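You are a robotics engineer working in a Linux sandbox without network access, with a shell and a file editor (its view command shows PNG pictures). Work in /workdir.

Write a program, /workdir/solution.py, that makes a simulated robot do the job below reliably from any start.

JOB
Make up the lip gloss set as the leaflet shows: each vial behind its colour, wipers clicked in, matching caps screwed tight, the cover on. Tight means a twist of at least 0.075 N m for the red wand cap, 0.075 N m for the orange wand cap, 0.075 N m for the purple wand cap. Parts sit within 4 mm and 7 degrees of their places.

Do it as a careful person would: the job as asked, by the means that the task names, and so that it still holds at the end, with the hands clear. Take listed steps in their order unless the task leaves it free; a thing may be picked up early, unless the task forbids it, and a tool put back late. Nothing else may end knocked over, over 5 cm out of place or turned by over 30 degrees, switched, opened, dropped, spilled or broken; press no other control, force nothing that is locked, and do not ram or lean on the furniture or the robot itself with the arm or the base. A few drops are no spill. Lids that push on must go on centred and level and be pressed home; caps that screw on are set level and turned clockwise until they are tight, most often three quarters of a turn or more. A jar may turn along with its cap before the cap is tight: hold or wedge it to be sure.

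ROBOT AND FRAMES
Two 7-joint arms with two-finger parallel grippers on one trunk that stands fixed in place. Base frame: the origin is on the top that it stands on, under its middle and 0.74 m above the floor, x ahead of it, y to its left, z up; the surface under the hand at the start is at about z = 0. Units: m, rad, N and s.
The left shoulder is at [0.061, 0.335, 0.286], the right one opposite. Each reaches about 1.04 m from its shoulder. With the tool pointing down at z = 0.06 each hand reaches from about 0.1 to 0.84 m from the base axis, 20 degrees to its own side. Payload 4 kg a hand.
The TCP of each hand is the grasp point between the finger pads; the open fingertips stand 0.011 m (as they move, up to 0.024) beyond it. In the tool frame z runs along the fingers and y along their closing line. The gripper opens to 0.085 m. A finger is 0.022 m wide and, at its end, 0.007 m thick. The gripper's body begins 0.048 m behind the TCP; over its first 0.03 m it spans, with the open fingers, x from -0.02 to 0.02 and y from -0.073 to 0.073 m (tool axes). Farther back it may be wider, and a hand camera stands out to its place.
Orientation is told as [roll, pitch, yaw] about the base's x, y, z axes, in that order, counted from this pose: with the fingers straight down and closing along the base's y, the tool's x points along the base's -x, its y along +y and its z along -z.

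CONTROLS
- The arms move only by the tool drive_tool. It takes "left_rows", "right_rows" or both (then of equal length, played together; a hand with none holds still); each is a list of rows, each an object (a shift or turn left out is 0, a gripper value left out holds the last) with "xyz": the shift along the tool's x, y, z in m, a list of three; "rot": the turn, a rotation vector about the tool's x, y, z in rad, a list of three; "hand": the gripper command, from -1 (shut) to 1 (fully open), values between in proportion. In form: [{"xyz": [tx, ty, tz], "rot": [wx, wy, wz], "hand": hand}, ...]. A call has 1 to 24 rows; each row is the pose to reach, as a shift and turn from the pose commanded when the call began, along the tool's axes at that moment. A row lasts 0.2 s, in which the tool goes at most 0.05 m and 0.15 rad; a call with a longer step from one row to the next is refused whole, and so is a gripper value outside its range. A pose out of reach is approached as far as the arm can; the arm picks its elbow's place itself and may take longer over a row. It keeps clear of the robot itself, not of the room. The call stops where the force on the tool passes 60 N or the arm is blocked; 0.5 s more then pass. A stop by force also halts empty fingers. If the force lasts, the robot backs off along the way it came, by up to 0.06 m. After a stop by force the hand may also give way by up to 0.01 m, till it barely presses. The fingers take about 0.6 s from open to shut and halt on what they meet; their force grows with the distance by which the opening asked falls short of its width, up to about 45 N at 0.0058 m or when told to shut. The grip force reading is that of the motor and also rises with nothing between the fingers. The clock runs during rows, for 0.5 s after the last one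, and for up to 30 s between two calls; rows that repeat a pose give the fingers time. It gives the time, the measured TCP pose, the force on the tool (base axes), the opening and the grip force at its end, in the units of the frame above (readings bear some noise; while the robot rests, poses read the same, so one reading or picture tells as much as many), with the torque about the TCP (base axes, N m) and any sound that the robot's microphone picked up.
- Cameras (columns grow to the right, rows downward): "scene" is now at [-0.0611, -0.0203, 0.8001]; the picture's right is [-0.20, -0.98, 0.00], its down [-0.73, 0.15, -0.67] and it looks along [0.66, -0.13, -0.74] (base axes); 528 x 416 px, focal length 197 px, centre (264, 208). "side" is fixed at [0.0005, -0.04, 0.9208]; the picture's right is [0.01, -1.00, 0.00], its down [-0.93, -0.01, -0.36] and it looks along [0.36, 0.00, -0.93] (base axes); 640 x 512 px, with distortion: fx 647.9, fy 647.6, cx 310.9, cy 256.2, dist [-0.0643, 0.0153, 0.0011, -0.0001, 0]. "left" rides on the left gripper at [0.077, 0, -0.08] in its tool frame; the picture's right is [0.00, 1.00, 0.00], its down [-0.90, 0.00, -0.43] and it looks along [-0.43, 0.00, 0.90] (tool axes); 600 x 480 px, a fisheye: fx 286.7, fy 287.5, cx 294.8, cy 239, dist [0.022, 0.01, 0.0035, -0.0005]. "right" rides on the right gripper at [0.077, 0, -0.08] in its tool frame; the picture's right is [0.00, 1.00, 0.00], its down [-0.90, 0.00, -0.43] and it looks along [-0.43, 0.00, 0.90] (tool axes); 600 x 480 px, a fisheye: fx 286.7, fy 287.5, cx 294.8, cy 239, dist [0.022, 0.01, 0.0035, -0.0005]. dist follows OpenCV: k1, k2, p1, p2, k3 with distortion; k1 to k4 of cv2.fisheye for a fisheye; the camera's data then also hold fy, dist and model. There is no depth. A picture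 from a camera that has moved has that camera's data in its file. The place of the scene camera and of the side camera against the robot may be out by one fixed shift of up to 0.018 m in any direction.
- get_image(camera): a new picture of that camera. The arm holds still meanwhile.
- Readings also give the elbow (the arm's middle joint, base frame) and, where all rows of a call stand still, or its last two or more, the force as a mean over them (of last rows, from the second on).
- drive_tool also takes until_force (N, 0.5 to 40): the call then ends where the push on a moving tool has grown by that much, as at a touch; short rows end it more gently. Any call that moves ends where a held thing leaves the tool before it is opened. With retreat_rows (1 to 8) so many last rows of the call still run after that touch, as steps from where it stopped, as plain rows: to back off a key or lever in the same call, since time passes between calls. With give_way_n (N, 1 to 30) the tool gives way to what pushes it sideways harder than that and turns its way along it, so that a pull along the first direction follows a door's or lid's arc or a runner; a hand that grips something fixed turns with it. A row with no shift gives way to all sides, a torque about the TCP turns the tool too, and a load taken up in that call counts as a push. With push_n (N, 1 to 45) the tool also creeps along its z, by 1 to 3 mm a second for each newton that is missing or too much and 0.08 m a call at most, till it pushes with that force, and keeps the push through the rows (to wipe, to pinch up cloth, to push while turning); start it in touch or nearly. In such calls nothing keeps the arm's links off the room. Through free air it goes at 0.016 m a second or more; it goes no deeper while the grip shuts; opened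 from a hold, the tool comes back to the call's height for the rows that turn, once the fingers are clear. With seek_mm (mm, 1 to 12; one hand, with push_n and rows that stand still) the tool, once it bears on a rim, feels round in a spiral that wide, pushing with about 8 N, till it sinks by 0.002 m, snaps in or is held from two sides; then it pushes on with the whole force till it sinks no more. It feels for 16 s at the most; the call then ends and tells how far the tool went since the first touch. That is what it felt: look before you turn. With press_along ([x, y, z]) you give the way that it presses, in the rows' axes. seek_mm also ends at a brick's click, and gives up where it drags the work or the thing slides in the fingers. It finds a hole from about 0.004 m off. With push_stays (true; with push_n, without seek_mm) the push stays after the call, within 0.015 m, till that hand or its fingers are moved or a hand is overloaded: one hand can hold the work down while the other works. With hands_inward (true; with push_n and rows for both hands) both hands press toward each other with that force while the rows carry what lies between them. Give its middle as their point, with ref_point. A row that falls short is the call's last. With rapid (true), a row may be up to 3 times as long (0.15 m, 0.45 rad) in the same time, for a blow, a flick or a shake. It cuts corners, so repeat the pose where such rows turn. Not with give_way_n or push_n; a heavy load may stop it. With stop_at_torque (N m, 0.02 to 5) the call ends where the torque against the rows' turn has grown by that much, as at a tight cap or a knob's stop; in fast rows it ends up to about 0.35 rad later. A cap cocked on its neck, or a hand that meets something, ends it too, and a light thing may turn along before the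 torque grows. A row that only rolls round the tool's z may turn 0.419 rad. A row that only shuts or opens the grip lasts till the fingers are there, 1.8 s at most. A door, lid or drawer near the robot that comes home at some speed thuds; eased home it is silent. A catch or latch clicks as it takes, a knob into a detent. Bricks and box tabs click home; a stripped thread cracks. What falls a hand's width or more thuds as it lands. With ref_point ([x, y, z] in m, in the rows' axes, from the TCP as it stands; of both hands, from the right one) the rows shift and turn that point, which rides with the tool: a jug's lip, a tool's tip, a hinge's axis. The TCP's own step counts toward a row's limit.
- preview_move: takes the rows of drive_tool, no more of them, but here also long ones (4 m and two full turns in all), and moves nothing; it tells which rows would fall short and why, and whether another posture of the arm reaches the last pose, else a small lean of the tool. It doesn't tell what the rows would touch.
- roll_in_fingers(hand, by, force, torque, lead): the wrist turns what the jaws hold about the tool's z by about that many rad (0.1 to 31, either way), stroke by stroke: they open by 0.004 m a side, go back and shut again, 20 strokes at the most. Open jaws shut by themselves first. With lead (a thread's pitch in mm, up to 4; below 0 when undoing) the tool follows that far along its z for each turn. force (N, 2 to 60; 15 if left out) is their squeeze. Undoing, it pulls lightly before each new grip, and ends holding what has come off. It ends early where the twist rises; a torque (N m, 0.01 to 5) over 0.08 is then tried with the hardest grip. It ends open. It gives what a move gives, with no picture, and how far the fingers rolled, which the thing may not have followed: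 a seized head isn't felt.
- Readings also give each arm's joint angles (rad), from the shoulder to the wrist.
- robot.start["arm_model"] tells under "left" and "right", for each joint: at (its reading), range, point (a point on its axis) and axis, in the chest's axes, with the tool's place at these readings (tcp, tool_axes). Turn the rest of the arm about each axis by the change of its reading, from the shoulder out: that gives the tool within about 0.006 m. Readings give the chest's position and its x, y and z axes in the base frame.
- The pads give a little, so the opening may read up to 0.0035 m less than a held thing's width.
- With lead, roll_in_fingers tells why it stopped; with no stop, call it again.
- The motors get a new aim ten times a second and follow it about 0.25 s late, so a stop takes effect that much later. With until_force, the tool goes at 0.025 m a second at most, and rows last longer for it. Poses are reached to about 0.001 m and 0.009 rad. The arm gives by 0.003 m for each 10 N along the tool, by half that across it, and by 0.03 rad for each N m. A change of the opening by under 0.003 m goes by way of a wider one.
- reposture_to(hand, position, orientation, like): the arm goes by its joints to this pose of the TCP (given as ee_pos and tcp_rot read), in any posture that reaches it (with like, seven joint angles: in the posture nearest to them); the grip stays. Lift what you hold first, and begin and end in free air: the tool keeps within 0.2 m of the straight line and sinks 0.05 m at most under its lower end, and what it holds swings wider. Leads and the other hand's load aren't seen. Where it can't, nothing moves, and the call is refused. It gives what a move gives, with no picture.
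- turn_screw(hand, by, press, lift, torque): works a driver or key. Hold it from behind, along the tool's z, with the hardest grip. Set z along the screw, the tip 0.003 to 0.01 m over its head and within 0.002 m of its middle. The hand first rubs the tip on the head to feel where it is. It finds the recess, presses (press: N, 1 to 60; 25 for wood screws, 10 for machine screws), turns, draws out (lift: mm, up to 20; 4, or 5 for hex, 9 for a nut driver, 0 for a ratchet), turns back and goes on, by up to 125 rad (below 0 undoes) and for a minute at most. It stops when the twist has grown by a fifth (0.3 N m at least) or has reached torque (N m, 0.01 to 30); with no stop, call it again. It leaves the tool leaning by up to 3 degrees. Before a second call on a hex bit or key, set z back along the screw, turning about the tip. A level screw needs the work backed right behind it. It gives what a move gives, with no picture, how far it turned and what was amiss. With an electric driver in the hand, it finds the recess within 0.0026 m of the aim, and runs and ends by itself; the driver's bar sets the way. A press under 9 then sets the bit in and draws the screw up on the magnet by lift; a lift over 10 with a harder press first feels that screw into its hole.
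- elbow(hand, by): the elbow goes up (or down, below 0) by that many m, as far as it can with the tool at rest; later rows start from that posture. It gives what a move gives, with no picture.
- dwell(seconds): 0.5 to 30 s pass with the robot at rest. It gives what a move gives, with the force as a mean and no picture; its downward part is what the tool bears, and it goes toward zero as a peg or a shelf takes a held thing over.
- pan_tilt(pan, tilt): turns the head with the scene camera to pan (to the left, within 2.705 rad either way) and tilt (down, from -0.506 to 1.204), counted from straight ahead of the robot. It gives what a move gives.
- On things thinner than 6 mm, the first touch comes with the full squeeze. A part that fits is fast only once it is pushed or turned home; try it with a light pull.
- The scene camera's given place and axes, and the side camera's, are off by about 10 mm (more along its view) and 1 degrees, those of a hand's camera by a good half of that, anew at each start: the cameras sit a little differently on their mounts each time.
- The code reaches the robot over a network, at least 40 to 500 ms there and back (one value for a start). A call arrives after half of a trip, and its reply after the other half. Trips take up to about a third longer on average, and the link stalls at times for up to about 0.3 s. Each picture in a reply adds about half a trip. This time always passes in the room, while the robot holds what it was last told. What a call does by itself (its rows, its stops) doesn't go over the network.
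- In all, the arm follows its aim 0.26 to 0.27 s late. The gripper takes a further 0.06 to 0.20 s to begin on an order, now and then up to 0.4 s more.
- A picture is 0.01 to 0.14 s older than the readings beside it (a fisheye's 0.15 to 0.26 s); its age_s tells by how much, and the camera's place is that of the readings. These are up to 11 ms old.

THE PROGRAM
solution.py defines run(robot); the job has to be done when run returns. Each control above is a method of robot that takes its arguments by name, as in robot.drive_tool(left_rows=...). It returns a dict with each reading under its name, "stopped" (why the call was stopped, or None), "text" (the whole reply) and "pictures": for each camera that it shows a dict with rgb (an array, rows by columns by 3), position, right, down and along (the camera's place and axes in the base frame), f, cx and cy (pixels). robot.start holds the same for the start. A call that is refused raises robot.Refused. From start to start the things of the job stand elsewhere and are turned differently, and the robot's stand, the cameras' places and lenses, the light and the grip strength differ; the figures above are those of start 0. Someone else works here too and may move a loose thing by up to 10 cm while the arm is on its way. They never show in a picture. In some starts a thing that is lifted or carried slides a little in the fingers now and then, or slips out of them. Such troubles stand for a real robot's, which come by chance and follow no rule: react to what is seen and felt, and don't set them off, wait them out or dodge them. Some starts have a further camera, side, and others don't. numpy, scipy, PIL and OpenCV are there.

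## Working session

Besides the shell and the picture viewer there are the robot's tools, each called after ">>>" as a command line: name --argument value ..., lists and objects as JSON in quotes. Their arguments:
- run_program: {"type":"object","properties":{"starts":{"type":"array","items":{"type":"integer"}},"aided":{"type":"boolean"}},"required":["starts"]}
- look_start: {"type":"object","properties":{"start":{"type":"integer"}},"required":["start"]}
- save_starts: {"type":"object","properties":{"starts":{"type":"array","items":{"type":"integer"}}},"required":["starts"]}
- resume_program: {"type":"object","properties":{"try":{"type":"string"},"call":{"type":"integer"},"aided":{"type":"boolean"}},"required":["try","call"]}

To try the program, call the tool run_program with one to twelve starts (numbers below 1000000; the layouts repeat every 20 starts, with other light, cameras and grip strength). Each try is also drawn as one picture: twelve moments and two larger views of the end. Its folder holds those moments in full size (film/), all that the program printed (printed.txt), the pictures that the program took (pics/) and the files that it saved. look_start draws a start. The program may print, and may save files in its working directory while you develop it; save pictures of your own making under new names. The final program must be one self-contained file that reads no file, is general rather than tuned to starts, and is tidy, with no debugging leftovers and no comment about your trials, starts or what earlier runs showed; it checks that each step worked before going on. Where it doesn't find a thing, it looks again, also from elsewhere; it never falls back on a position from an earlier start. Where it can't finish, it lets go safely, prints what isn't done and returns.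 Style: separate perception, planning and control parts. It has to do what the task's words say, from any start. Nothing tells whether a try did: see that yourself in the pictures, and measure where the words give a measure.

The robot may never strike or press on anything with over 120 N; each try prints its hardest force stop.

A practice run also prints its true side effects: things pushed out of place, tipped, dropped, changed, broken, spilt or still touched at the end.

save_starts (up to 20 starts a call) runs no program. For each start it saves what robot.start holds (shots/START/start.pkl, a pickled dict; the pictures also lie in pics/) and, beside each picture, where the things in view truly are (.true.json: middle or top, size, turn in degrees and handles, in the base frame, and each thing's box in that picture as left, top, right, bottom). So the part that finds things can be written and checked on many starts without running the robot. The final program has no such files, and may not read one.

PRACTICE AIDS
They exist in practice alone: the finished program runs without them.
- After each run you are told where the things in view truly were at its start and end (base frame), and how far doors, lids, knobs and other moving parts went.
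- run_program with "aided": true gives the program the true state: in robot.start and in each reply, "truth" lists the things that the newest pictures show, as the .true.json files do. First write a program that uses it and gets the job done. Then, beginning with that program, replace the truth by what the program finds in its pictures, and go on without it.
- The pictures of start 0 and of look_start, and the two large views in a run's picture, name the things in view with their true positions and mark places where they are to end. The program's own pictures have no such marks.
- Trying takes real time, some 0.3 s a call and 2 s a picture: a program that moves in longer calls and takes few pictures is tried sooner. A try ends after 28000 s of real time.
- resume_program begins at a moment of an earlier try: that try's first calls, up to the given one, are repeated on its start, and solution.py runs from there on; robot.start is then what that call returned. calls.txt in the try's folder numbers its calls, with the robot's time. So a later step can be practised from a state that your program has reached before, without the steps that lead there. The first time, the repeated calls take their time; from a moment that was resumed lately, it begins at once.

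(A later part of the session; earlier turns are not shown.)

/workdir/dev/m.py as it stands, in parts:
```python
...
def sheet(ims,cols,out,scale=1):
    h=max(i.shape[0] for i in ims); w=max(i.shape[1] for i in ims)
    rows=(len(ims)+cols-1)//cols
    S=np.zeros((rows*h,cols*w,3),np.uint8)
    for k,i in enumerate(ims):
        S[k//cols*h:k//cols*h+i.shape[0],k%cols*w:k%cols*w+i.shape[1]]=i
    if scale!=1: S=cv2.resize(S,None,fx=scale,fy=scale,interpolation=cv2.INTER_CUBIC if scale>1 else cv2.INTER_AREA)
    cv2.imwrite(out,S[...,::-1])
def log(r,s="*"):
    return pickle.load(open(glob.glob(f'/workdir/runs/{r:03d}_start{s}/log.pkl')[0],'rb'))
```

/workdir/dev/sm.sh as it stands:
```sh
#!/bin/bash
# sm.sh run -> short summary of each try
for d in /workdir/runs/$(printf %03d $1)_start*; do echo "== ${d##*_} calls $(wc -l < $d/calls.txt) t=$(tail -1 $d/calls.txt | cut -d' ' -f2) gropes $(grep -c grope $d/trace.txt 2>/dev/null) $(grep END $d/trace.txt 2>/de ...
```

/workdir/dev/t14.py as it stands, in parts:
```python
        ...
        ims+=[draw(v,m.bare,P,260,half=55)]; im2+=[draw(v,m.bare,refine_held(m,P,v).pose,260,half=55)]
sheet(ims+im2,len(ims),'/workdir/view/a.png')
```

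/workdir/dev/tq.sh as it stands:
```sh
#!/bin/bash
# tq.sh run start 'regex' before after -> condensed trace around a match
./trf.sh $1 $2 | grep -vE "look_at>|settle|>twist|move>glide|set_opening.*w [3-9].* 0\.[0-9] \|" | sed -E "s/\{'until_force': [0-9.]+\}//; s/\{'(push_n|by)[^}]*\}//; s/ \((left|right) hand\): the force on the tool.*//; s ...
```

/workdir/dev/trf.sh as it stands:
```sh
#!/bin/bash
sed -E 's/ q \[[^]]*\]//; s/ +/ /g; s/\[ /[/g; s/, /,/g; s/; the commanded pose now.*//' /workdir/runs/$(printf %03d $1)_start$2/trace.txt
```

>>> run_program --starts '[25,26,27,29,30,33,44,54]'

```text
start 25: the program ran to its end; ended at 1052 s after 423 calls; force stops 0; side effects: none; picture: runs/020_start25/film.png
truly, at the start (base frame, m): gloss stand middle [0.296, 0.172, 0.015], turned 150.0 degrees; red gloss vial middle [0.381, 0.376, 0.044], turned -76.0 degrees; orange gloss vial middle [0.395, 0.323, 0.044], turned -76.0 degrees; purple gloss vial middle [0.367, 0.429, 0.044], turned -76.0 degrees; clear cover middle [0.449, -0.144, 0.058], turned -100.0 degrees; white wiper middle [0.283, 0.4, 0.017], turned 32.0 degrees; red wand cap middle [0.346, -0.182, 0.055], turned -100.0 degrees; white wiper middle [0.31, 0.358, 0.017], turned -76.0 degrees; orange wand cap middle [0.364, -0.074, 0.055], turned -100.0 degrees; white wiper middle [0.324, 0.305, 0.017], turned -76.0 degrees; purple wand cap middle [0.355, -0.128, 0.055], turned -100.0 degrees; gloss set leaflet middle [0.618, 0.12, 0.133], turned -90.0 degrees; wand board middle [0.399, -0.136, 0.032], turned -100.0 degrees; vial board middle [0.347, 0.367, 0.009], turned -76.0 degrees
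truly, at the end (base frame, m): gloss stand middle [0.296, 0.172, 0.015], turned 149.0 degrees; red gloss vial middle [0.332, 0.151, 0.048], turned -33.0 degrees; orange gloss vial middle [0.296, 0.172, 0.048], turned -123.0 degrees; purple gloss vial middle [0.26, 0.194, 0.048], turned -123.0 degrees; clear cover middle [0.296, 0.173, 0.061], turned -31.0 degrees; white wiper middle [0.26, 0.194, 0.078], turned -31.0 degrees; red wand cap middle [0.332, 0.151, 0.063], turned -13.0 degrees; white wiper middle [0.296, 0.172, 0.078], turned -102.0 degrees; orange wand cap middle [0.296, 0.172, 0.063], turned -13.0 degrees; white wiper middle [0.332, 0.151, 0.078], turned -104.0 degrees; purple wand cap middle [0.26, 0.194, 0.063], turned 18.0 degrees; vial board middle [0.347, 0.367, 0.009], turned -76.0 degrees; wand board middle [0.399, -0.136, 0.032], turned -100.0 degrees; gloss set leaflet middle [0.618, 0.12, 0.133], turned -90.0 degrees
The set is made up.

start 26: the program ran to its end; ended at 1145 s after 426 calls; force stops 0; side effects: none; picture: runs/020_start26/film.png
truly, at the start (base frame, m): gloss stand middle [0.188, -0.051, 0.015], turned 35.0 degrees; red gloss vial middle [0.299, 0.208, 0.044], turned -107.0 degrees; orange gloss vial middle [0.282, 0.155, 0.044], turned -107.0 degrees; purple gloss vial middle [0.315, 0.26, 0.044], turned -107.0 degrees; clear cover middle [0.357, -0.317, 0.058], turned -161.0 degrees; white wiper middle [0.257, 0.284, 0.017], turned 58.0 degrees; red wand cap middle [0.252, -0.354, 0.055], turned -90.0 degrees; white wiper middle [0.229, 0.229, 0.017], turned -107.0 degrees; orange wand cap middle [0.252, -0.244, 0.055], turned -90.0 degrees; white wiper middle [0.204, 0.161, 0.017],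 turned 68.0 degrees; purple wand cap middle [0.252, -0.299, 0.055], turned -90.0 degrees; gloss set leaflet middle [0.501, -0.023, 0.133], turned -91.0 degrees; wand board middle [0.297, -0.299, 0.032], turned -90.0 degrees; vial board middle [0.265, 0.218, 0.009], turned -107.0 degrees
truly, at the end (base frame, m): gloss stand middle [0.188, -0.051, 0.015], turned 31.0 degrees; red gloss vial middle [0.152, -0.073, 0.048], turned -59.0 degrees; orange gloss vial middle [0.188, -0.051, 0.048], turned 119.0 degrees; purple gloss vial middle [0.224, -0.03, 0.048], turned 119.0 degrees; clear cover middle [0.188, -0.051, 0.061], turned -149.0 degrees; white wiper middle [0.224, -0.03, 0.078], turned -101.0 degrees; red wand cap middle [0.152, -0.073, 0.063], turned -34.0 degrees; white wiper middle [0.188, -0.051, 0.078], turned -49.0 degrees; orange wand cap middle [0.188, -0.051, 0.063], turned -65.0 degrees; white wiper middle [0.152, -0.073, 0.078], turned 68.0 degrees; purple wand cap middle [0.224, -0.03, 0.063], turned -63.0 degrees; wand board middle [0.297, -0.299, 0.032], turned -90.0 degrees; vial board middle [0.265, 0.218, 0.009], turned -107.0 degrees; gloss set leaflet middle [0.501, -0.023, 0.133], turned -91.0 degrees
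The set is made up.

start 27: the program ran to its end; ended at 1109 s after 431 calls; force stops 0; side effects: none; picture: runs/020_start27/film.png
truly, at the start (base frame, m): gloss stand middle [0.257, 0.11, 0.015], turned 0.0 degrees; red gloss vial middle [0.368, 0.344, 0.044], turned -105.0 degrees; orange gloss vial middle [0.339, 0.31, 0.044], turned 89.0 degrees; purple gloss vial middle [0.369, 0.402, 0.044], turned 177.0 degrees; clear cover middle [0.383, -0.181, 0.058], turned -107.0 degrees; white wiper middle [0.316, 0.408, 0.017], turned 101.0 degrees; red wand cap middle [0.276, -0.205, 0.055], turned -107.0 degrees; white wiper middle [0.297, 0.363, 0.017], turned -105.0 degrees; orange wand cap middle [0.309, -0.1, 0.055], turned -107.0 degrees; white wiper middle [0.284, 0.326, 0.017], turned 119.0 degrees; purple wand cap middle [0.314, -0.144, 0.054], turned -58.0 degrees; gloss set leaflet middle [0.568, 0.12, 0.133], turned -90.0 degrees; vial board middle [0.334, 0.353, 0.009], turned -105.0 degrees; wand board middle [0.335, -0.166, 0.032], turned -107.0 degrees
truly, at the end (base frame, m): gloss stand middle [0.257, 0.11, 0.015], turned -1.0 degrees; red gloss vial middle [0.215, 0.11, 0.048], turned 88.0 degrees; orange gloss vial middle [0.257, 0.11, 0.048], turned 87.0 degrees; purple gloss vial middle [0.299, 0.109, 0.048], turned 177.0 degrees; clear cover middle [0.256, 0.11, 0.061], turned 179.0 degrees; white wiper middle [0.299, 0.109, 0.078], turned 122.0 degrees; red wand cap middle [0.215, 0.11, 0.063], turned -110.0 degrees; white wiper middle [0.257, 0.11, 0.078], turned -144.0 degrees; orange wand cap middle [0.257, 0.11, 0.063], turned -141.0 degrees; white wiper middle [0.215, 0.11, 0.078], turned 33.0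 degrees; purple wand cap middle [0.299, 0.109, 0.063], turned -60.0 degrees; vial board middle [0.334, 0.353, 0.009], turned -105.0 degrees; wand board middle [0.335, -0.166, 0.032], turned -107.0 degrees; gloss set leaflet middle [0.568, 0.12, 0.133], turned -90.0 degrees
The set is made up.

start 29: the program ran to its end; ended at 1177 s after 459 calls; force stops 0; side effects: none; picture: runs/020_start29/film.png
truly, at the start (base frame, m): gloss stand middle [0.256, 0.008, 0.015], turned -180.0 degrees; red gloss vial middle [0.369, 0.327, 0.044], turned -108.0 degrees; orange gloss vial middle [0.352, 0.274, 0.044], turned -108.0 degrees; purple gloss vial middle [0.385, 0.379, 0.044], turned -108.0 degrees; clear cover middle [0.357, -0.154, 0.058], turned -95.0 degrees; white wiper middle [0.316, 0.401, 0.017], turned -108.0 degrees; red wand cap middle [0.258, -0.201, 0.055], turned -95.0 degrees; white wiper middle [0.286, 0.366, 0.017], turned -142.0 degrees; orange wand cap middle [0.267, -0.091, 0.055], turned -95.0 degrees; white wiper middle [0.282, 0.297, 0.017], turned -108.0 degrees; purple wand cap middle [0.262, -0.146, 0.055], turned -95.0 degrees; gloss set leaflet middle [0.564, 0.053, 0.133], turned -90.0 degrees; wand board middle [0.307, -0.15, 0.032], turned -95.0 degrees; vial board middle [0.335, 0.337, 0.009], turned -108.0 degrees
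truly, at the end (base frame, m): gloss stand middle [0.255, 0.008, 0.015], turned -179.0 degrees; red gloss vial middle [0.297, 0.009, 0.048], turned 90.0 degrees; orange gloss vial middle [0.255, 0.008, 0.048], turned -90.0 degrees; purple gloss vial middle [0.213, 0.008, 0.048], turned -91.0 degrees; clear cover middle [0.255, 0.009, 0.061], turned -179.0 degrees; white wiper middle [0.213, 0.008, 0.078], turned 127.0 degrees; red wand cap middle [0.297, 0.009, 0.063], turned -65.0 degrees; white wiper middle [0.255, 0.008, 0.078], turned -140.0 degrees; orange wand cap middle [0.255, 0.008, 0.063], turned -154.0 degrees; white wiper middle [0.297, 0.009, 0.078], turned -142.0 degrees; purple wand cap middle [0.213, 0.008, 0.063], turned -126.0 degrees; vial board middle [0.335, 0.337, 0.009], turned -108.0 degrees; wand board middle [0.307, -0.15, 0.032], turned -95.0 degrees
The set is made up.

start 30: the program ran to its end; ended at 1290 s after 429 calls; force stops 0; side effects: none; picture: runs/020_start30/film.png
truly, at the start (base frame, m): gloss stand middle [0.339, -0.011, 0.015], turned -113.0 degrees; red gloss vial middle [0.33, 0.235, 0.044], turned -93.0 degrees; orange gloss vial middle [0.327, 0.18, 0.044], turned -93.0 degrees; purple gloss vial middle [0.317, 0.286, 0.044], turned -33.0 degrees; clear cover middle [0.334, -0.271, 0.058], turned -97.0 degrees; white wiper middle [0.26, 0.294, 0.017], turned -93.0 degrees; red wand cap middle [0.233, -0.315, 0.055], turned -97.0 degrees; white wiper middle [0.257, 0.239, 0.017], turned -93.0 degrees; orange wand cap middle [0.246, -0.206, 0.055], turned -97.0 degrees; white wiper middle [0.27, 0.178, 0.017], turned 136.0 degrees; purple wand cap middle [0.239, -0.261, 0.055],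 turned -97.0 degrees; gloss set leaflet middle [0.543, -0.051, 0.133], turned -92.0 degrees; pearl knob middle [0.51, -0.087, 0.678], turned -90.0 degrees; top frame middle [0.537, 0.013, 0.684], turned -90.0 degrees; post board middle [0.565, -0.042, 0.671], turned -90.0 degrees; pearl knob middle [0.51, -0.137, 0.678], turned -90.0 degrees
truly, at the end (base frame, m): gloss stand middle [0.34, -0.011, 0.015], turned -115.0 degrees; red gloss vial middle [0.357, 0.027, 0.048], turned -26.0 degrees; orange gloss vial middle [0.34, -0.011, 0.048], turned 153.0 degrees; purple gloss vial middle [0.322, -0.049, 0.048], turned -117.0 degrees; clear cover middle [0.34, -0.012, 0.061], turned -115.0 degrees; white wiper middle [0.322, -0.049, 0.078], turned 138.0 degrees; red wand cap middle [0.357, 0.027, 0.063], turned 169.0 degrees; white wiper middle [0.34, -0.011, 0.078], turned 167.0 degrees; orange wand cap middle [0.34, -0.011, 0.063], turned -70.0 degrees; white wiper middle [0.357, 0.027, 0.078], turned 68.0 degrees; purple wand cap middle [0.322, -0.049, 0.063], turned -70.0 degrees; wand board middle [0.284, -0.266, 0.032], turned -97.0 degrees; vial board middle [0.295, 0.237, 0.009], turned -93.0 degrees; gloss set leaflet middle [0.543, -0.051, 0.133], turned -92.0 degrees
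The set is made up.

start 33: the program ran to its end; ended at 1124 s after 436 calls; force stops 0; side effects: none; picture: runs/020_start33/film.png
truly, at the start (base frame, m): gloss stand middle [0.292, 0.043, 0.015], turned -46.0 degrees; red gloss vial middle [0.389, 0.291, 0.044], turned -92.0 degrees; orange gloss vial middle [0.387, 0.236, 0.044], turned -92.0 degrees; purple gloss vial middle [0.402, 0.364, 0.044], turned 97.0 degrees; clear cover middle [0.372, -0.252, 0.058], turned -69.0 degrees; white wiper middle [0.309, 0.36, 0.017], turned -109.0 degrees; red wand cap middle [0.304, -0.338, 0.055], turned -69.0 degrees; white wiper middle [0.316, 0.294, 0.017], turned -92.0 degrees; orange wand cap middle [0.264, -0.235, 0.055], turned -69.0 degrees; white wiper middle [0.314, 0.239, 0.017], turned -92.0 degrees; purple wand cap middle [0.284, -0.286, 0.055], turned -69.0 degrees; gloss set leaflet middle [0.568, 0.02, 0.133], turned -90.0 degrees; wand board middle [0.326, -0.27, 0.032], turned -69.0 degrees; vial board middle [0.354, 0.292, 0.009], turned -92.0 degrees
truly, at the end (base frame, m): gloss stand middle [0.282, 0.045, 0.015], turned -50.0 degrees; red gloss vial middle [0.255, 0.077, 0.048], turned -51.0 degrees; orange gloss vial middle [0.282, 0.045, 0.048], turned -142.0 degrees; purple gloss vial middle [0.309, 0.013, 0.048], turned 38.0 degrees; clear cover middle [0.282, 0.045, 0.061], turned 131.0 degrees; white wiper middle [0.309, 0.013, 0.078], turned 91.0 degrees; red wand cap middle [0.255, 0.077, 0.063], turned 78.0 degrees; white wiper middle [0.282, 0.045, 0.078], turned -67.0 degrees; orange wand cap middle [0.282, 0.045, 0.063], turned 18.0 degrees; white wiper middle [0.255, 0.077, 0.078], turned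 -66.0 degrees; purple wand cap middle [0.309, 0.013, 0.063], turned 49.0 degrees; wand board middle [0.326, -0.27, 0.032], turned -69.0 degrees; vial board middle [0.353, 0.292, 0.009], turned -92.0 degrees
The set is made up.

start 44: the program ran to its end; ended at 1419 s after 490 calls; force stops 0; side effects: none; picture: runs/020_start44/film.png
truly, at the start (base frame, m): gloss stand middle [0.112, 0.013, 0.015], turned 78.0 degrees; red gloss vial middle [0.353, 0.271, 0.044], turned 100.0 degrees; orange gloss vial middle [0.372, 0.232, 0.044], turned -78.0 degrees; purple gloss vial middle [0.339, 0.344, 0.044], turned -160.0 degrees; clear cover middle [0.362, -0.219, 0.058], turned -114.0 degrees; white wiper middle [0.277, 0.323, 0.017], turned -78.0 degrees; red wand cap middle [0.252, -0.231, 0.055], turned -114.0 degrees; white wiper middle [0.289, 0.27, 0.017], turned -78.0 degrees; orange wand cap middle [0.297, -0.13, 0.055], turned -114.0 degrees; white wiper middle [0.301, 0.216, 0.017], turned -78.0 degrees; purple wand cap middle [0.275, -0.181, 0.055], turned -114.0 degrees; gloss set leaflet middle [0.564, 0.044, 0.133], turned -90.0 degrees; wand board middle [0.316, -0.199, 0.032], turned -114.0 degrees; vial board middle [0.326, 0.278, 0.009], turned -78.0 degrees
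truly, at the end (base frame, m): gloss stand middle [0.24, 0.02, 0.015], turned 138.0 degrees; red gloss vial middle [0.271, -0.008, 0.048], turned 137.0 degrees; orange gloss vial middle [0.24, 0.02, 0.048], turned -132.0 degrees; purple gloss vial middle [0.209, 0.049, 0.048], turned 138.0 degrees; clear cover middle [0.362, -0.219, 0.058], turned -114.0 degrees; white wiper middle [0.277, 0.323, 0.017], turned -78.0 degrees; red wand cap middle [0.252, -0.231, 0.055], turned -114.0 degrees; white wiper middle [0.271, -0.008, 0.078], turned -75.0 degrees; orange wand cap middle [0.297, -0.13, 0.055], turned -114.0 degrees; white wiper middle [0.226, 0.035, 0.036], turned -139.0 degrees; purple wand cap middle [0.275, -0.181, 0.055], turned -114.0 degrees; vial board middle [0.326, 0.278, 0.009], turned -78.0 degrees; wand board middle [0.316, -0.199, 0.032], turned -114.0 degrees
Trying again: the stand slipped out of the fingers
Trying again: the left arm was stopped: stopped in row 1 (left hand): the held thing left the tool; the commanded pose is now the measured one
Trying again: the wiper slipped out of the fingers
Trying again: the left arm was stopped: stopped (left hand): the held thing left the tool; the commanded pose is now the measured one
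Trying again: the wiper could not be brought to its place in one move
Trying again: the wiper could not be brought to its place in one move
Trying again: the wiper could not be brought to its place in one move
Trying again: the wiper could not be brought to its place in one move
Trying again: the wiper could not be brought to its place in one move
Stopped, as the wiper could not be measured.  Still to do: click a wiper into the orange vial; click a wiper into the purple vial; screw the red cap tight; screw the orange cap tight; screw the purple cap tight; put the cover on.

start 54: the program ran to its end; ended at 3739 s after 1190 calls; force stops 0; side effects: none; picture: runs/020_start54/film.png
truly, at the start (base frame, m): gloss stand middle [0.255, 0.105, 0.015], turned -146.0 degrees; red gloss vial middle [0.251, 0.37, 0.044], turned -78.0 degrees; orange gloss vial middle [0.277, 0.329, 0.044], turned 172.0 degrees; purple gloss vial middle [0.24, 0.424, 0.044], turned -78.0 degrees; clear cover middle [0.26, -0.124, 0.058], turned -102.0 degrees; white wiper middle [0.168, 0.409, 0.017], turned -78.0 degrees; red wand cap middle [0.155, -0.157, 0.055], turned -102.0 degrees; white wiper middle [0.18, 0.355, 0.017], turned -78.0 degrees; orange wand cap middle [0.178, -0.05, 0.055], turned -102.0 degrees; white wiper middle [0.191, 0.301, 0.017], turned -78.0 degrees; purple wand cap middle [0.167, -0.104, 0.055], turned -102.0 degrees; gloss set leaflet middle [0.443, 0.13, 0.133], turned -91.0 degrees; wand board middle [0.211, -0.113, 0.032], turned -102.0 degrees; vial board middle [0.217, 0.363, 0.009], turned -78.0 degrees
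truly, at the end (base frame, m): gloss stand middle [0.255, 0.104, 0.015], turned -146.0 degrees; red gloss vial middle [0.29, 0.128, 0.048], turned 32.0 degrees; orange gloss vial middle [0.255, 0.104, 0.048], turned -58.0 degrees; purple gloss vial middle [0.22, 0.081, 0.048], turned -58.0 degrees; clear cover middle [0.339, -0.144, 0.026], turned -103.0 degrees; white wiper middle [0.22, 0.081, 0.078], turned -80.0 degrees; red wand cap middle [0.29, 0.128, 0.063], turned -13.0 degrees; white wiper middle [0.255, 0.104, 0.078], turned -143.0 degrees; orange wand cap middle [0.255, 0.104, 0.063], turned -133.0 degrees; white wiper middle [0.29, 0.128, 0.078], turned -143.0 degrees; purple wand cap middle [0.22, 0.081, 0.063], turned -134.0 degrees; vial board middle [0.217, 0.362, 0.009], turned -78.0 degrees; gloss set leaflet middle [0.443, 0.13, 0.133], turned -91.0 degrees; wand board middle [0.211, -0.113, 0.032], turned -102.0 degrees
Trying again: the cover slipped out of the fingers
Trying again: the cover is nowhere to be seen
Trying again: the cover is nowhere to be seen
Trying again: the cover is nowhere to be seen
Trying again: the cover is nowhere to be seen
Trying again: the cover is nowhere to be seen
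Trying again: the cover is nowhere to be seen
Stopped, as the cover is nowhere to be seen.  Still to do: put the cover on.
```

```bash
cd /workdir/dev && ./sm.sh 20 1; ./tq.sh 20 54 'SETBACK the cover slipped' 14 3 250
```

```text
== start25 calls 423 t=1051.8 gropes 0 END real 1065 cpu 72 mem 333
      1 The set is made up.
== start26 calls 426 t=1145.0 gropes 1 END real 1163 cpu 75 mem 334
      1 The set is made up.
== start27 calls 431 t=1108.7 gropes 0 END real 1144 cpu 74 mem 332
      1 The set is made up.
== start29 calls 459 t=1176.4 gropes 3 END real 1230 cpu 77 mem 335
      1 The set is made up.
== start30 calls 429 t=1290.2 gropes 0 END real 1221 cpu 70 mem 335
      1 The set is made up.
== start33 calls 436 t=1123.6 gropes 1 END real 1148 cpu 70 mem 330
      1 The set is made up.
== start44 calls 490 t=1418.5 gropes 0 END real 1536 cpu 326 mem 373
      1 Stopped, as the wiper could not be measured.  Still to do: click a wiper into the orange vial; click a wiper into the purple vial; screw the red cap tight; screw the orange cap tight; screw the purple
== start54 calls 1190 t=3738.8 gropes 1 END real 4027 cpu 1238 mem 575
      1 Stopped, as the cover is nowhere to be seen.  Still to do: put the cover on.
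#392 tighten>squeeze>set_opening R [219.4 80. 110.9] [-0.016,-0.007,-3.037] F [-0.1,-0.5,-0.6] T [-0.01,-0.01,0.02] w 22.4 25.1 | 
#393 tighten  R [219.7 80.8 110.7] [-0.014,-0.008,-3.058] F [-1.0,-3.1,10.3] T [-0.17,0.07,-0.01] w 22.4 24.8 | 
#394 tighten  R [219.7 81. 110.7] [-0.012,-0.01,-3.073] F [-1.9,-2.6,8.6] T [-0.17,0.06,0.05] w 22.4 24.6 | 
#395 tighten  R [219.8 80.8 110.6] [-0.017,-0.01,-3.098] F [-2.5,-2.6,9.0] T [-0.17,0.0,0.16] w 22.4 24.6 | 
 LOC purple cap [89,90] True sup 0.76 0.2s [219.4 80.7 73.7] [0. -0. -59.9] 
 LOC cover [91,92] True sup 0.82 0.2s [259.4 -123.5 9.5] [-0. 0. 77.9] 
#412 take>move>reposture R [259.2 -123.5 150.2] [0.002,-0.004,-1.782] F [0.5,0.0,0.4] T [-0.03,-0.03,0.03] w 32.0 0.0 | 
#414 take>descend>glide  R [259.5 -123.5 140.7] [-0.004,0.003,-1.782] F [-0.1,-0.2,-0.5] T [-0.01,-0.02,-0.03] w 60.1 0.1 | 
#415 fit_cover>take>look PIC 93
 CONF cover True sup 0.92/355 [259.5 -123.7 9.6] [-0. -0. 78.] 
#416 take>descend>glide  R [259.4 -123.4 99.2] [-0.004,0.003,-1.782] F [-0.9,-0.1,-0.2] T [-0.01,-0.03,0.02] w 60.1 0.0 | 
#417 take>grasp>squeeze>set_opening R [259.3 -123.5 99.3] [-0.004,0.003,-1.782] F [0.3,1.0,0.1] T [-0.05,0.01,0.01] w 42.4 31.5 | 
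#418 take>grasp>squeeze>set_opening R [259.4 -123.5 99.2] [-0.004,0.005,-1.782] F [0.8,0.0,0.6] T [-0.1,-0.01,0.02] w 42.4 31.5 | 
#419 take>glide R [260. -123.6 119.6] [-0.004,0.005,-1.782] F [-0.1,0.7,-0.3] T [0.01,0.03,-0.01] w 42.4 31.8 | 
 SETBACK the cover slipped out of the fingers
 LOC cover [95,94] True sup 0.54 2.2s [174.5 -96.6 1.3] [3.9 -0.1 81.5] 
 LOC cover [96,97] False none 2.3s
 LOC cover [98,95,94] False none 2.1s
```

```bash
cd /workdir/dev && ./trf.sh 20 44 | grep -vE "look_at>|settle|>twist|set_opening.*w [3-9].* 0\.[0-9] \|" | grep -B4 -A1 -E "SETBACK" | sed -E "s/\{'until_force': [0-9.]+\}//; s/ T \[[^]]*\]//" | cut -c1-220 | head -90
```

```text
 CONF stand True sup 0.85/369 [111.7 12.9 0. ] [0. 0. 78.2] 
#65 t=189 prepare_stand>make_stand_workable>rearrange>relocate>take>descend>glide  L [115.9 11.5 43.3] [0.005,-0.611,2.934] F [0.5,-0.4,-0.1] w 72.4 0.1 | 
#66 t=190 prepare_stand>make_stand_workable>rearrange>relocate>take>grasp>squeeze>set_opening L [116.3 11.8 43.5] [0.003,-0.611,2.936] F [0.7,0.7,1.3] w 61.2 36.2 | 
#67 t=192 prepare_stand>make_stand_workable>rearrange>relocate>take>glide L [116.3 11.8 63.3] [0.005,-0.609,2.934] F [0.5,1.0,0.4] w 52.2 0.1 | 
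 SETBACK the stand slipped out of the fingers
 SETBACK the left arm was stopped: stopped in row 1 (left hand): the held thing left the tool; the commanded pose is now the measured one
 LOC stand [26,25] True sup 0.84 1.4s [112.2 13. 0. ] [0. 0. 78.1] 
--
#241 t=589 fit_wiper>take>grasp>squeeze>set_opening L [301.5 215.6 40. ] [0.0,0.0,-2.618] F [-0.3,0.3,0.2] w 13.0 8.6 | 
#242 t=590 fit_wiper>take>grasp>squeeze>set_opening L [301.5 215.6 40. ] [0.0,0.0,-2.618] F [-0.4,-0.6,-0.1] w 13.0 8.3 | 
#243 t=592 fit_wiper>take>glide L [300.8 215.8 59.5] [0.0,0.0,-2.618] F [-1.0,0.4,-0.2] w 13.0 8.2 | 
#244 t=594 fit_wiper>insert>hover>move>glide L [300.4 215.5 167.9] [0.0,0.0,-2.618] F [0.6,0.0,0.4] w 10.7 0.1 | 
 SETBACK the wiper slipped out of the fingers
 SETBACK the left arm was stopped: stopped (left hand): the held thing left the tool; the commanded pose is now the measured one
 LOC wiper [74,73] False none 0.3s
--
#279 t=724 fit_wiper>make_room>rearrange>relocate>set_down>lower>feel  L [157.9 20.7 45.7] [-0.003,0.007,2.414] F [0.0,-0.4,-5.5] w 36.2 42.8 | 
#282 t=729 fit_wiper>make_room>rearrange>relocate>set_down>lower>feel  L [157.7 20.3 37.4] [-0.003,0.007,2.412] F [0.4,-0.3,-6.3] w 36.2 42.5 | stopped in row 9 (left hand): the force on the tool changed by as much as wa
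 LOC wiper [84,85] False none 0.8s
 LOC stand [84,85] True sup 0.72 0.9s [179.4 0.1 0. ] [0. 0. 138.4] 
 SETBACK the wiper could not be brought to its place in one move
 LOC wiper [86,87,88] True sup 0.64 1.7s [176.2 11. 59.7] [3.7 80.6 124. ] 
--
#332 t=888 fit_wiper>make_room>rearrange>relocate>set_down>lower>feel  L [180.4 -1.2 85.1] [-0.005,-0.003,2.412] F [0.3,-0.1,-6.2] w 36.2 42.3 | 
#333 t=891 fit_wiper>make_room>rearrange>relocate>set_down>lower>feel  L [180.5 -0.9 46.7] [-0.005,-0.003,2.412] F [0.5,-0.4,-5.2] w 36.2 42.8 | 
#338 t=897 fit_wiper>make_room>rearrange>relocate>set_down>lower>feel  L [179.5 -0.5 43.1] [-0.005,-0.003,2.41] F [-0.2,-0.1,-7.0] w 36.2 42.1 | stopped in row 5 (left hand): the force on the tool changed by as much as w
 LOC stand [103,104] True sup 0.71 1.5s [178.7 -0.1 0. ] [0. 0. 138.1] 
 SETBACK the wiper could not be brought to its place in one move
 LOC wiper [105,106,107] True sup 0.67 6.4s [174.1 15.6 49.9] [-174.3 74.5 29.4] 
--
#364 t=973 fit_wiper>make_room>rearrange>relocate>set_down>lower>feel  L [179.4 0.1 83.9] [-0.004,0.002,2.412] F [-0.5,0.3,-7.4] w 36.0 42.1 | 
#365 t=976 fit_wiper>make_room>rearrange>relocate>set_down>lower>feel  L [179.9 0.1 44.9] [-0.004,0.002,2.412] F [0.5,0.2,-6.0] w 36.0 41.9 | 
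#366 t=978 fit_wiper>make_room>rearrange>relocate>set_down>lower>feel  L [180.1 0. 37.3] [-0.004,0.002,2.412] F [-1.5,1.3,-5.6] w 36.0 42.5 | stopped in row 9 (left hand): the force on the tool changed by as much as was 
 LOC stand [111,112] True sup 0.69 1.4s [179.9 -0.3 0. ] [0. 0. 138.1] 
 SETBACK the wiper could not be brought to its place in one move
 LOC wiper [113,114,115] True sup 0.84 2.3s [222.8 -19.6 29.8] [-4.7 58. -42.3] 
--
#407 t=1106 fit_wiper>make_room>rearrange>relocate>set_down>lower>feel  R [269.9 -6.5 47.7] [-0.002,0.442,-0.74] F [0.3,0.4,-6.9] w 36.1 36.4 | 
#411 t=1112 fit_wiper>make_room>rearrange>relocate>set_down>lower>feel  R [269.4 -7.1 43.3] [-0.002,0.448,-0.738] F [0.3,0.3,-5.1] w 36.1 36.4 | stopped in row 7 (right hand): the force on the tool changed by as much as 
 LOC wiper [125,126] False none 2.9s
 LOC stand [125,126] True sup 0.64 1.4s [239.9 18.9 0. ] [0. 0. 138.] 
 SETBACK the wiper could not be brought to its place in one move
 LOC wiper [127,128,129] True sup 0.70 5.2s [268.2 18.5 47.2] [169.2 76.6 35.1] 
--
#443 t=1215 fit_wiper>make_room>rearrange>relocate>set_down>lower>feel  R [240.5 19.8 46.2] [0.002,0.002,-0.737] F [0.3,0.8,-6.6] w 35.9 37.8 | 
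#448 t=1222 fit_wiper>make_room>rearrange>relocate>set_down>lower>feel  R [239.7 20.3 37.9] [0.0,0.002,-0.737] F [0.8,0.2,-5.7] w 35.9 37.3 | stopped in row 10 (right hand): the force on the tool changed by as much as wa
 LOC wiper [136,137] False sup 0.76 3.4s
 LOC stand [136,137] True sup 0.85 0.2s [239.4 20.6 0. ] [0. 0. 137.7] 
 SETBACK the wiper could not be brought to its place in one move
 LOC wiper [138,139,140] True sup 0.77 3.4s [234. 26.5 51. ] [-0.1 73.6 135.4] 
--
 LOC wiper [144,145,146] True sup 0.72 5.8s [272. -10. 85.6] [57. 88.6 -170.7] 
 LOC wiper [147,148,149] True sup 0.65 3.7s [292.8 0.5 43.2] [9.9 47.2 -150.8] 
 LOC wiper [150,151,152] True sup 0.63 3.4s [226.1 38.8 76.7] [-89.4 88.4 -147.7] 
 LOC wiper [153,154,155] True sup 0.65 5.2s [257.9 20.4 31.8] [-7.1 80.4 -44.1] 
 SETBACK the wiper could not be measured
#490 t=1418 withdraw>move>reposture R [310.1 -420.2 170.1] [0.004,-0.002,2.0] F [-0.8,0.4,-0.5] w 47.6 0.0 | 
```

```bash
cd /workdir/dev && ./trf.sh 20 44 | grep -A45 "^#243" | sed -E "s/\{'until_force': [0-9.]+\}//; s/ T \[[^]]*\]//; s/fit_wiper>//" | cut -c1-170; cat m.py dv.py | head -80
```

```text
#243 t=592 take>glide L [300.8 215.8 59.5] [0.0,0.0,-2.618] F [-1.0,0.4,-0.2] w 13.0 8.2 | 
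#244 t=594 insert>hover>move>glide L [300.4 215.5 167.9] [0.0,0.0,-2.618] F [0.6,0.0,0.4] w 10.7 0.1 | 
 SETBACK the wiper slipped out of the fingers
#245 t=596 inspect>sightings>look_at>move>reposture L [320.5 220.1 150.9] [0.0,0.0,-2.618] F [0.4,0.6,0.2] w 10.7 0.0 | 
#246 inspect>sightings>look_at>look PIC 72
#247 t=599 inspect>sightings>look_at>move>reposture L [309.5 229.4 151.8] [-0.002,0.002,3.117] F [-0.6,0.8,-0.1] w 10.7 0.1 | stopped (left hand): the held thing left the
 SETBACK the left arm was stopped: stopped (left hand): the held thing left the tool; the commanded pose is now the measured one
#248 t=601 inspect>sightings>look_at>move>reposture L [319.9 260.1 150.7] [-0.002,0.0,3.14] F [-0.1,-0.3,-0.3] w 10.7 0.1 | 
#249 inspect>sightings>look_at>look PIC 73
#250 t=606 inspect>sightings>look_at>move>reposture L [269.7 260.1 150.9] [0.002,0.0,1.576] F [0.6,0.1,-0.8] w 10.7 0.0 | 
#251 inspect>sightings>look_at>look PIC 74
 LOC wiper [74,73] False none 0.3s
#252 t=610 inspect>sightings>look_at>move>reposture L [230.6 130. 150.9] [0.002,0.0,1.576] F [-0.4,0.6,-0.2] w 10.7 0.0 | 
#253 inspect>sightings>look_at>look PIC 75
 LOC wiper [74,75,73] False none 1.4s
#254 t=615 inspect>sightings>look_at>move>reposture L [139.7 130.1 151.4] [0.001,0.002,0.524] F [0.3,0.5,0.8] w 10.7 0.1 | 
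#255 inspect>sightings>look_at>look PIC 76
 LOC wiper [76,75,74,73] False none 1.0s
#256 t=627 inspect>sightings>look_at>move>reposture L [179.8 139.8 150.5] [0.003,-0.002,-2.1] F [-0.1,0.4,-1.1] w 10.7 0.2 | 
#257 inspect>sightings>look_at>look PIC 77
 LOC wiper [77,76,74,73,75] True sup 0.78 3.6s [189. 80.7 19.3] [20.5 46.2 -95.2] 
#258 t=636 inspect>look_at>move>reposture L [182.6 70.9 150.9] [0.002,0.002,-2.1] F [0.4,0.9,0.9] w 10.7 0.1 | 
#259 inspect>look_at>look PIC 78
#260 t=652 inspect>look_at>move>reposture L [183.1 71.2 151. ] [0.0,-0.002,0.002] F [-0.6,0.5,-0.3] w 10.7 0.1 | 
#261 inspect>look_at>look PIC 79
#262 t=661 inspect>look_at>move>reposture L [222.6 71.4 151.2] [0.002,0.0,2.091] F [-0.4,-1.0,0.5] w 10.7 0.1 | 
#263 inspect>look_at>look PIC 80
 LOC wiper [78,79,80] True sup 0.68 5.6s [189.6 77.5 19.9] [17.5 42.8 -98.2] 
#264 t=682 make_room>rearrange>inspect>look_at>move>reposture L [161.6 60.2 150.9] [0.0,0.0,2.091] F [0.2,0.1,0.0] w 10.7 0.1 | 
#265 make_room>rearrange>inspect>look_at>look PIC 81
#266 t=688 make_room>rearrange>inspect>look_at>move>reposture L [161.3 99.4 150.6] [-0.004,-0.002,0.527] F [0.2,-0.2,0.6] w 10.7 0.0 | 
#267 make_room>rearrange>inspect>look_at>look PIC 82
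 LOC wiper [81,82] False sup 0.66 2.4s
 LOC stand [81,82] True sup 0.84 0.1s [161.3 19.6 0. ] [0. 0. 78.] 
#268 t=695 make_room>rearrange>relocate>take>move>reposture L [167.9 49.2 150.9] [0.005,-0.002,1.361] F [0.2,0.7,-0.6] w 10.7 0.1 | 
#269 t=696 make_room>rearrange>relocate>take>set_opening L [167.9 49.3 150.9] [0.004,-0.002,1.359] F [-0.7,0.4,-0.4] w 50.8 0.1 | 
#270 t=701 make_room>rearrange>relocate>take>descend>glide  L [167.7 48.1 64.6] [-0.005,0.002,1.36] F [-0.5,0.3,0.5] w 50.8 0.0 | 
#271 make_room>rearrange>relocate>take>look PIC 83
 CONF stand True sup 0.63/172 [161.4 20.4 0. ] [0. 0. 78.2] 
#272 t=704 make_room>rearrange>relocate>take>descend>glide  L [168. 49.3 37.2] [-0.005,0.002,1.36] F [0.5,-0.8,-0.1] w 50.8 0.0 | 
#273 t=706 make_room>rearrange>relocate>take>grasp>squeeze>set_opening L [167.5 49.4 37.4] [-0.004,0.002,1.361] F [-2.9,-0.4,0.1] w 36.2 25.8 | 
#274 t=707 make_room>rearrange>relocate>take>grasp>squeeze>set_opening L [168.1 49.4 37.4] [-0.004,0.004,1.358] F [-1.8,-0.3,0.0] w 36.2 42.2 | 
#275 t=709 make_room>rearrange>relocate>take>glide L [168.2 48.9 57.6] [-0.005,0.0,1.361] F [0.1,0.2,-5.5] w 36.2 42.1 | 
#276 t=712 make_room>rearrange>relocate>set_down>move>glide L [166.8 49.7 174.9] [-0.005,0.0,1.361] F [0.7,-0.4,-7.4] w 36.2 41.6 | 
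#277 t=716 make_room>rearrange>relocate>set_down>move>reposture L [158.4 19.9 174.4] [0.004,0.002,2.403] F [0.4,-0.2,-5.1] w 36.2 42.2 | 
#278 t=721 make_room>rearrange>relocate>set_down>lower>feel  L [158.2 20.4 84.4] [-0.003,0.002,2.412] F [-0.1,0.0,-4.9] w 36.2 42.1 | 
import json,glob,pickle,numpy as np,cv2
def truth(s):
    T={}
    out=[]
    for f in sorted(glob.glob(f'/workdir/shots/{s}/pics/*.true.json')):
        for t in json.load(open(f))['things']:
            k=(t['name'],tuple(t.get('centre',t.get('top',[]))))
            if k not in T: T[k]=t
    return list(T.values())
def start(s): return pickle.load(open(f'/workdir/shots/{s}/start.pkl','rb'))
def sheet(ims,cols,out,scale=1):
    h=max(i.shape[0] for i in ims); w=max(i.shape[1] for i in ims)
    rows=(len(ims)+cols-1)//cols
    S=np.zeros((rows*h,cols*w,3),np.uint8)
    for k,i in enumerate(ims):
        S[k//cols*h:k//cols*h+i.shape[0],k%cols*w:k%cols*w+i.shape[1]]=i
    if scale!=1: S=cv2.resize(S,None,fx=scale,fy=scale,interpolation=cv2.INTER_CUBIC if scale>1 else cv2.INTER_AREA)
    cv2.imwrite(out,S[...,::-1])
def log(r,s="*"):
    return pickle.load(open(glob.glob(f'/workdir/runs/{r:03d}_start{s}/log.pkl')[0],'rb'))
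import sys,os,glob,types,pickle,time
from m import *
PARTS=sorted(glob.glob('/workdir/dev/p[0-9]_*.py'))
S=types.ModuleType('S'); sys.modules['S']=S
for f in PARTS: exec(compile(open(f).read(),f,'exec'),S.__dict__)
globals().update({k:v for k,v in S.__dict__.items() if not k.startswith('__')})
np.set_printoptions(linewidth=200,suppress=True,precision=2)
def tpose(t): return shift(t['centre'][0],t['centre'][1],t['foot_top_z'][0])@turn(z=np.radians(t['yaw']))
def ps(P): return '%s %s'%(np.round(P[:3,3]*1e3,2),np.round(np.degrees(Rotation.from_matrix(P[:3,:3]).as_euler('xyz')),1))
def draw(view,shape,pose,size=300,half=None,screens=(),marks=True):
    e=match_edges(view,shape,pose,2,screens); u=view.project(apply(pose,e.points))
    if len(u)==0: u=view.project(apply(pose,[shape.middle]))
    c=np.round((u.max(0)+u.min(0))/2); half=half or int((u.max(0)-u.min(0)).max()*.6+8)
    k=size/(2*half+1)
    M=np.array([[k,0,(half+.5-c[0])*k-.5],[0,k,(half+.5-c[1])*k-.5]])
    im=cv2.warpAffine(np.clip(view.rgb,0,255).astype(np.uint8),M,(size,size),flags=cv2.INTER_CUBIC)
    if marks:
      for p,f in zip(u,e.found&(abs(e.misses(pose))<1.2)):
        q=M@np.r_[p,1]; cv2.circle(im,(int(round(q[0])),int(round(q[1]))),1,(0,255,0) if f else (0,200,255),-1)
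    return np.ascontiguousarray(im[::-1,::-1])
def loadviews(r,s="*",sel=slice(None)):
    out=[];cams={}
    for p in log(r,s)[sel]:
        if p['side'] not in cams:
            c=cams[p['side']]=HandCamera.__new__(HandCamera); c.size=(480,600); c.__dict__.update(p['cam'])
        v=View(cams[p['side']],cv2.imdecode(p['png'],-1),p['tool'],p['opening']); v.load=[Box(*b) for b in p.get('load',[])]; v.info={k:x for k,x in p.items() if k!='png'}; out.append(v)
    return out
def u8(v,g=1): return np.ascontiguousarray(np.clip(v.rgb*g,0,255).astype(np.uint8)[::-1,::-1])
def crop(v,P,half,size=300,g=1.2):
    u=v.project(np.array([P],float))[0]
    return cv2.resize(cv2.getRectSubPix(np.clip(v.rgb*g,0,255).astype(np.uint8),(2*half,2*half),tuple(map(float,u)))[::-1,::-1],(size,size),interpolation=cv2.INTER_CUBIC)
def recal(V,sel):
    m=stand_model()
    for side in SIDES:
        W=[v for v in sel if v.info['side']==side]
        if not W: continue
        W[0].camera.mount=shift(*CAMERA_PLACE) @ turn(y=-CAMERA_PITCH) @ turn(z=np.pi / 2)
        fits=[fit_shape(m.standing,mark_guesses(m,[v])[0],[v],freedom(height=.01,tip=.02)) for v in W]
        r=calibrate_mount(W[0].camera,m.standing,fits); print('cal',side,ps(r),ps(W[0].camera.mount))
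def picviews(r,s,n=None):
    st=start(s%20); out=[]; cams={}
    for f in sorted(glob.glob(f'/workdir/runs/{r:03d}_start{s}/pics/*.png'))[:n and n+4]:
        if os.path.basename(f).startswith('000'): continue
        j=json.load(open(f[:-3]+'json')); side=f[:-4].split('_')[-1]; rgb=cv2.imread(f)[...,::-1]
        if side not in cams: cams[side]=HandCamera({**j,'rgb':rgb})
        c=cams[side]; R=np.array([j['right'],j['down'],j['along']]).T; R=Rotation.from_matrix(R).as_matrix()
        out.append(View(c,rgb,frame(j['position'],R)@inverse(c.mount),.085))
    return out[:n]
```

```bash
cd /workdir/dev && cat > v4.py <<'E'
from dv import *
r,s=int(sys.argv[1]),sys.argv[2]; idx=list(map(int,sys.argv[3].split(',')))
L=log(r,s); ims=[]
for i in idx:
    im=np.ascontiguousarray(cv2.imdecode(L[i]['png'],-1)[::-1,::-1]); cv2.putText(im,str(i),(5,25),0,.8,(0,255,0),2); ims.append(im)
sheet(ims,int(sys.argv[4]) if len(sys.argv)>4 else 3,'/workdir/view/a.png',float(sys.argv[5]) if len(sys.argv)>5 else .8)
E
python3 v4.py 20 44 72,73,77,78,86,87
```

```text
(no output)
```

View /workdir/view/a.png

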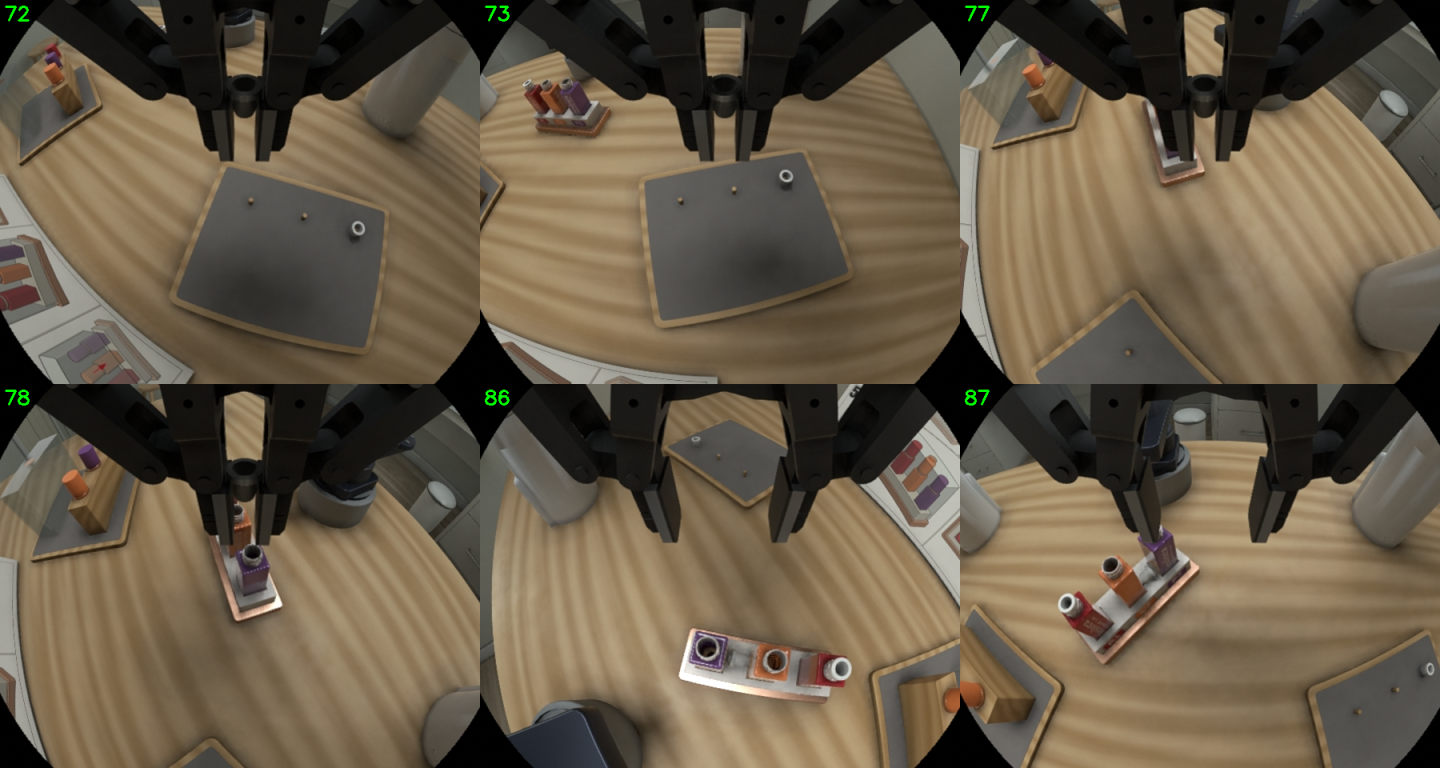

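```bash
cd /workdir/runs && for d in 0*; do if [ -f $d/trace.txt ] && ! grep -q DROPPED $d/trace.txt; then grep -B1 "SETBACK.*slipped" $d/trace.txt | sed -E 's/ F .*//; s/ +/ /g' | paste -s | sed "s/^/$d /" | grep slipped | cut -c1-420; fi; done; ls | cut -d_ -f1 | uniq -c | paste -s; cd ../dev; python3 v4.py 20 54 93,94,95,96,97,98
```

```text
015_start2 #65 t=276 prepare_stand>make_stand_workable>relocate>set_down>move>reposture L [239. 150.4 166.5] [0.005, -0.44, 1.431]	 SETBACK the stand slipped out of the fingers
016_start12 #180 t=506 fit_wiper>insert>hover>move>reposture L [339.6 77.2 156.7] [0.003, -0.351, 2.122]	 SETBACK the wiper slipped out of the fingers
019_start24 #143 t=381 fit_vial>insert>hover>move>reposture L [310.7 121.5 181.1] [-0.009, 0.0, 2.546]	 SETBACK the orange vial slipped out of the fingers	--	#161 t=423 fit_vial>insert>hover>move>reposture L [166.4 22.9 182.8] [0.0, -0.002, -1.811]	 SETBACK the orange vial slipped out of the fingers	--	#559 t=1446 fit_cover>insert>hover>inspect>look_at>move>reposture R [ 204.4 -104.7 217.6] [0.0, 0.0, -0.522]	 SETBAC
019_start34 #324 t=1022 fit_wiper>insert>hover>move>glide L [168.4 423.8 156.2] [0.002, -0.607, -1.569]	 SETBACK the wiper slipped out of the fingers
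020_start44 #67 t=192 prepare_stand>make_stand_workable>rearrange>relocate>take>glide L [116.3 11.8 63.3] [0.005, -0.609, 2.934]	 SETBACK the stand slipped out of the fingers	--	#244 t=594 fit_wiper>insert>hover>move>glide L [300.4 215.5 167.9] [0.0, 0.0, -2.618]	 SETBACK the wiper slipped out of the fingers
020_start54 #420 t=1104 fit_cover>insert>hover>move>glide R [ 260. -123.9 226.1] [-0.004, 0.005, -1.782]	 SETBACK the cover slipped out of the fingers
      1 002	      2 003	      1 004	      1 005	      1 006	      1 007	      1 008	      1 009	      3 010	      4 011	      3 012	      3 013	      1 014	      8 015	      6 016	      6 017	      6 018	      8 019	      8 020
```

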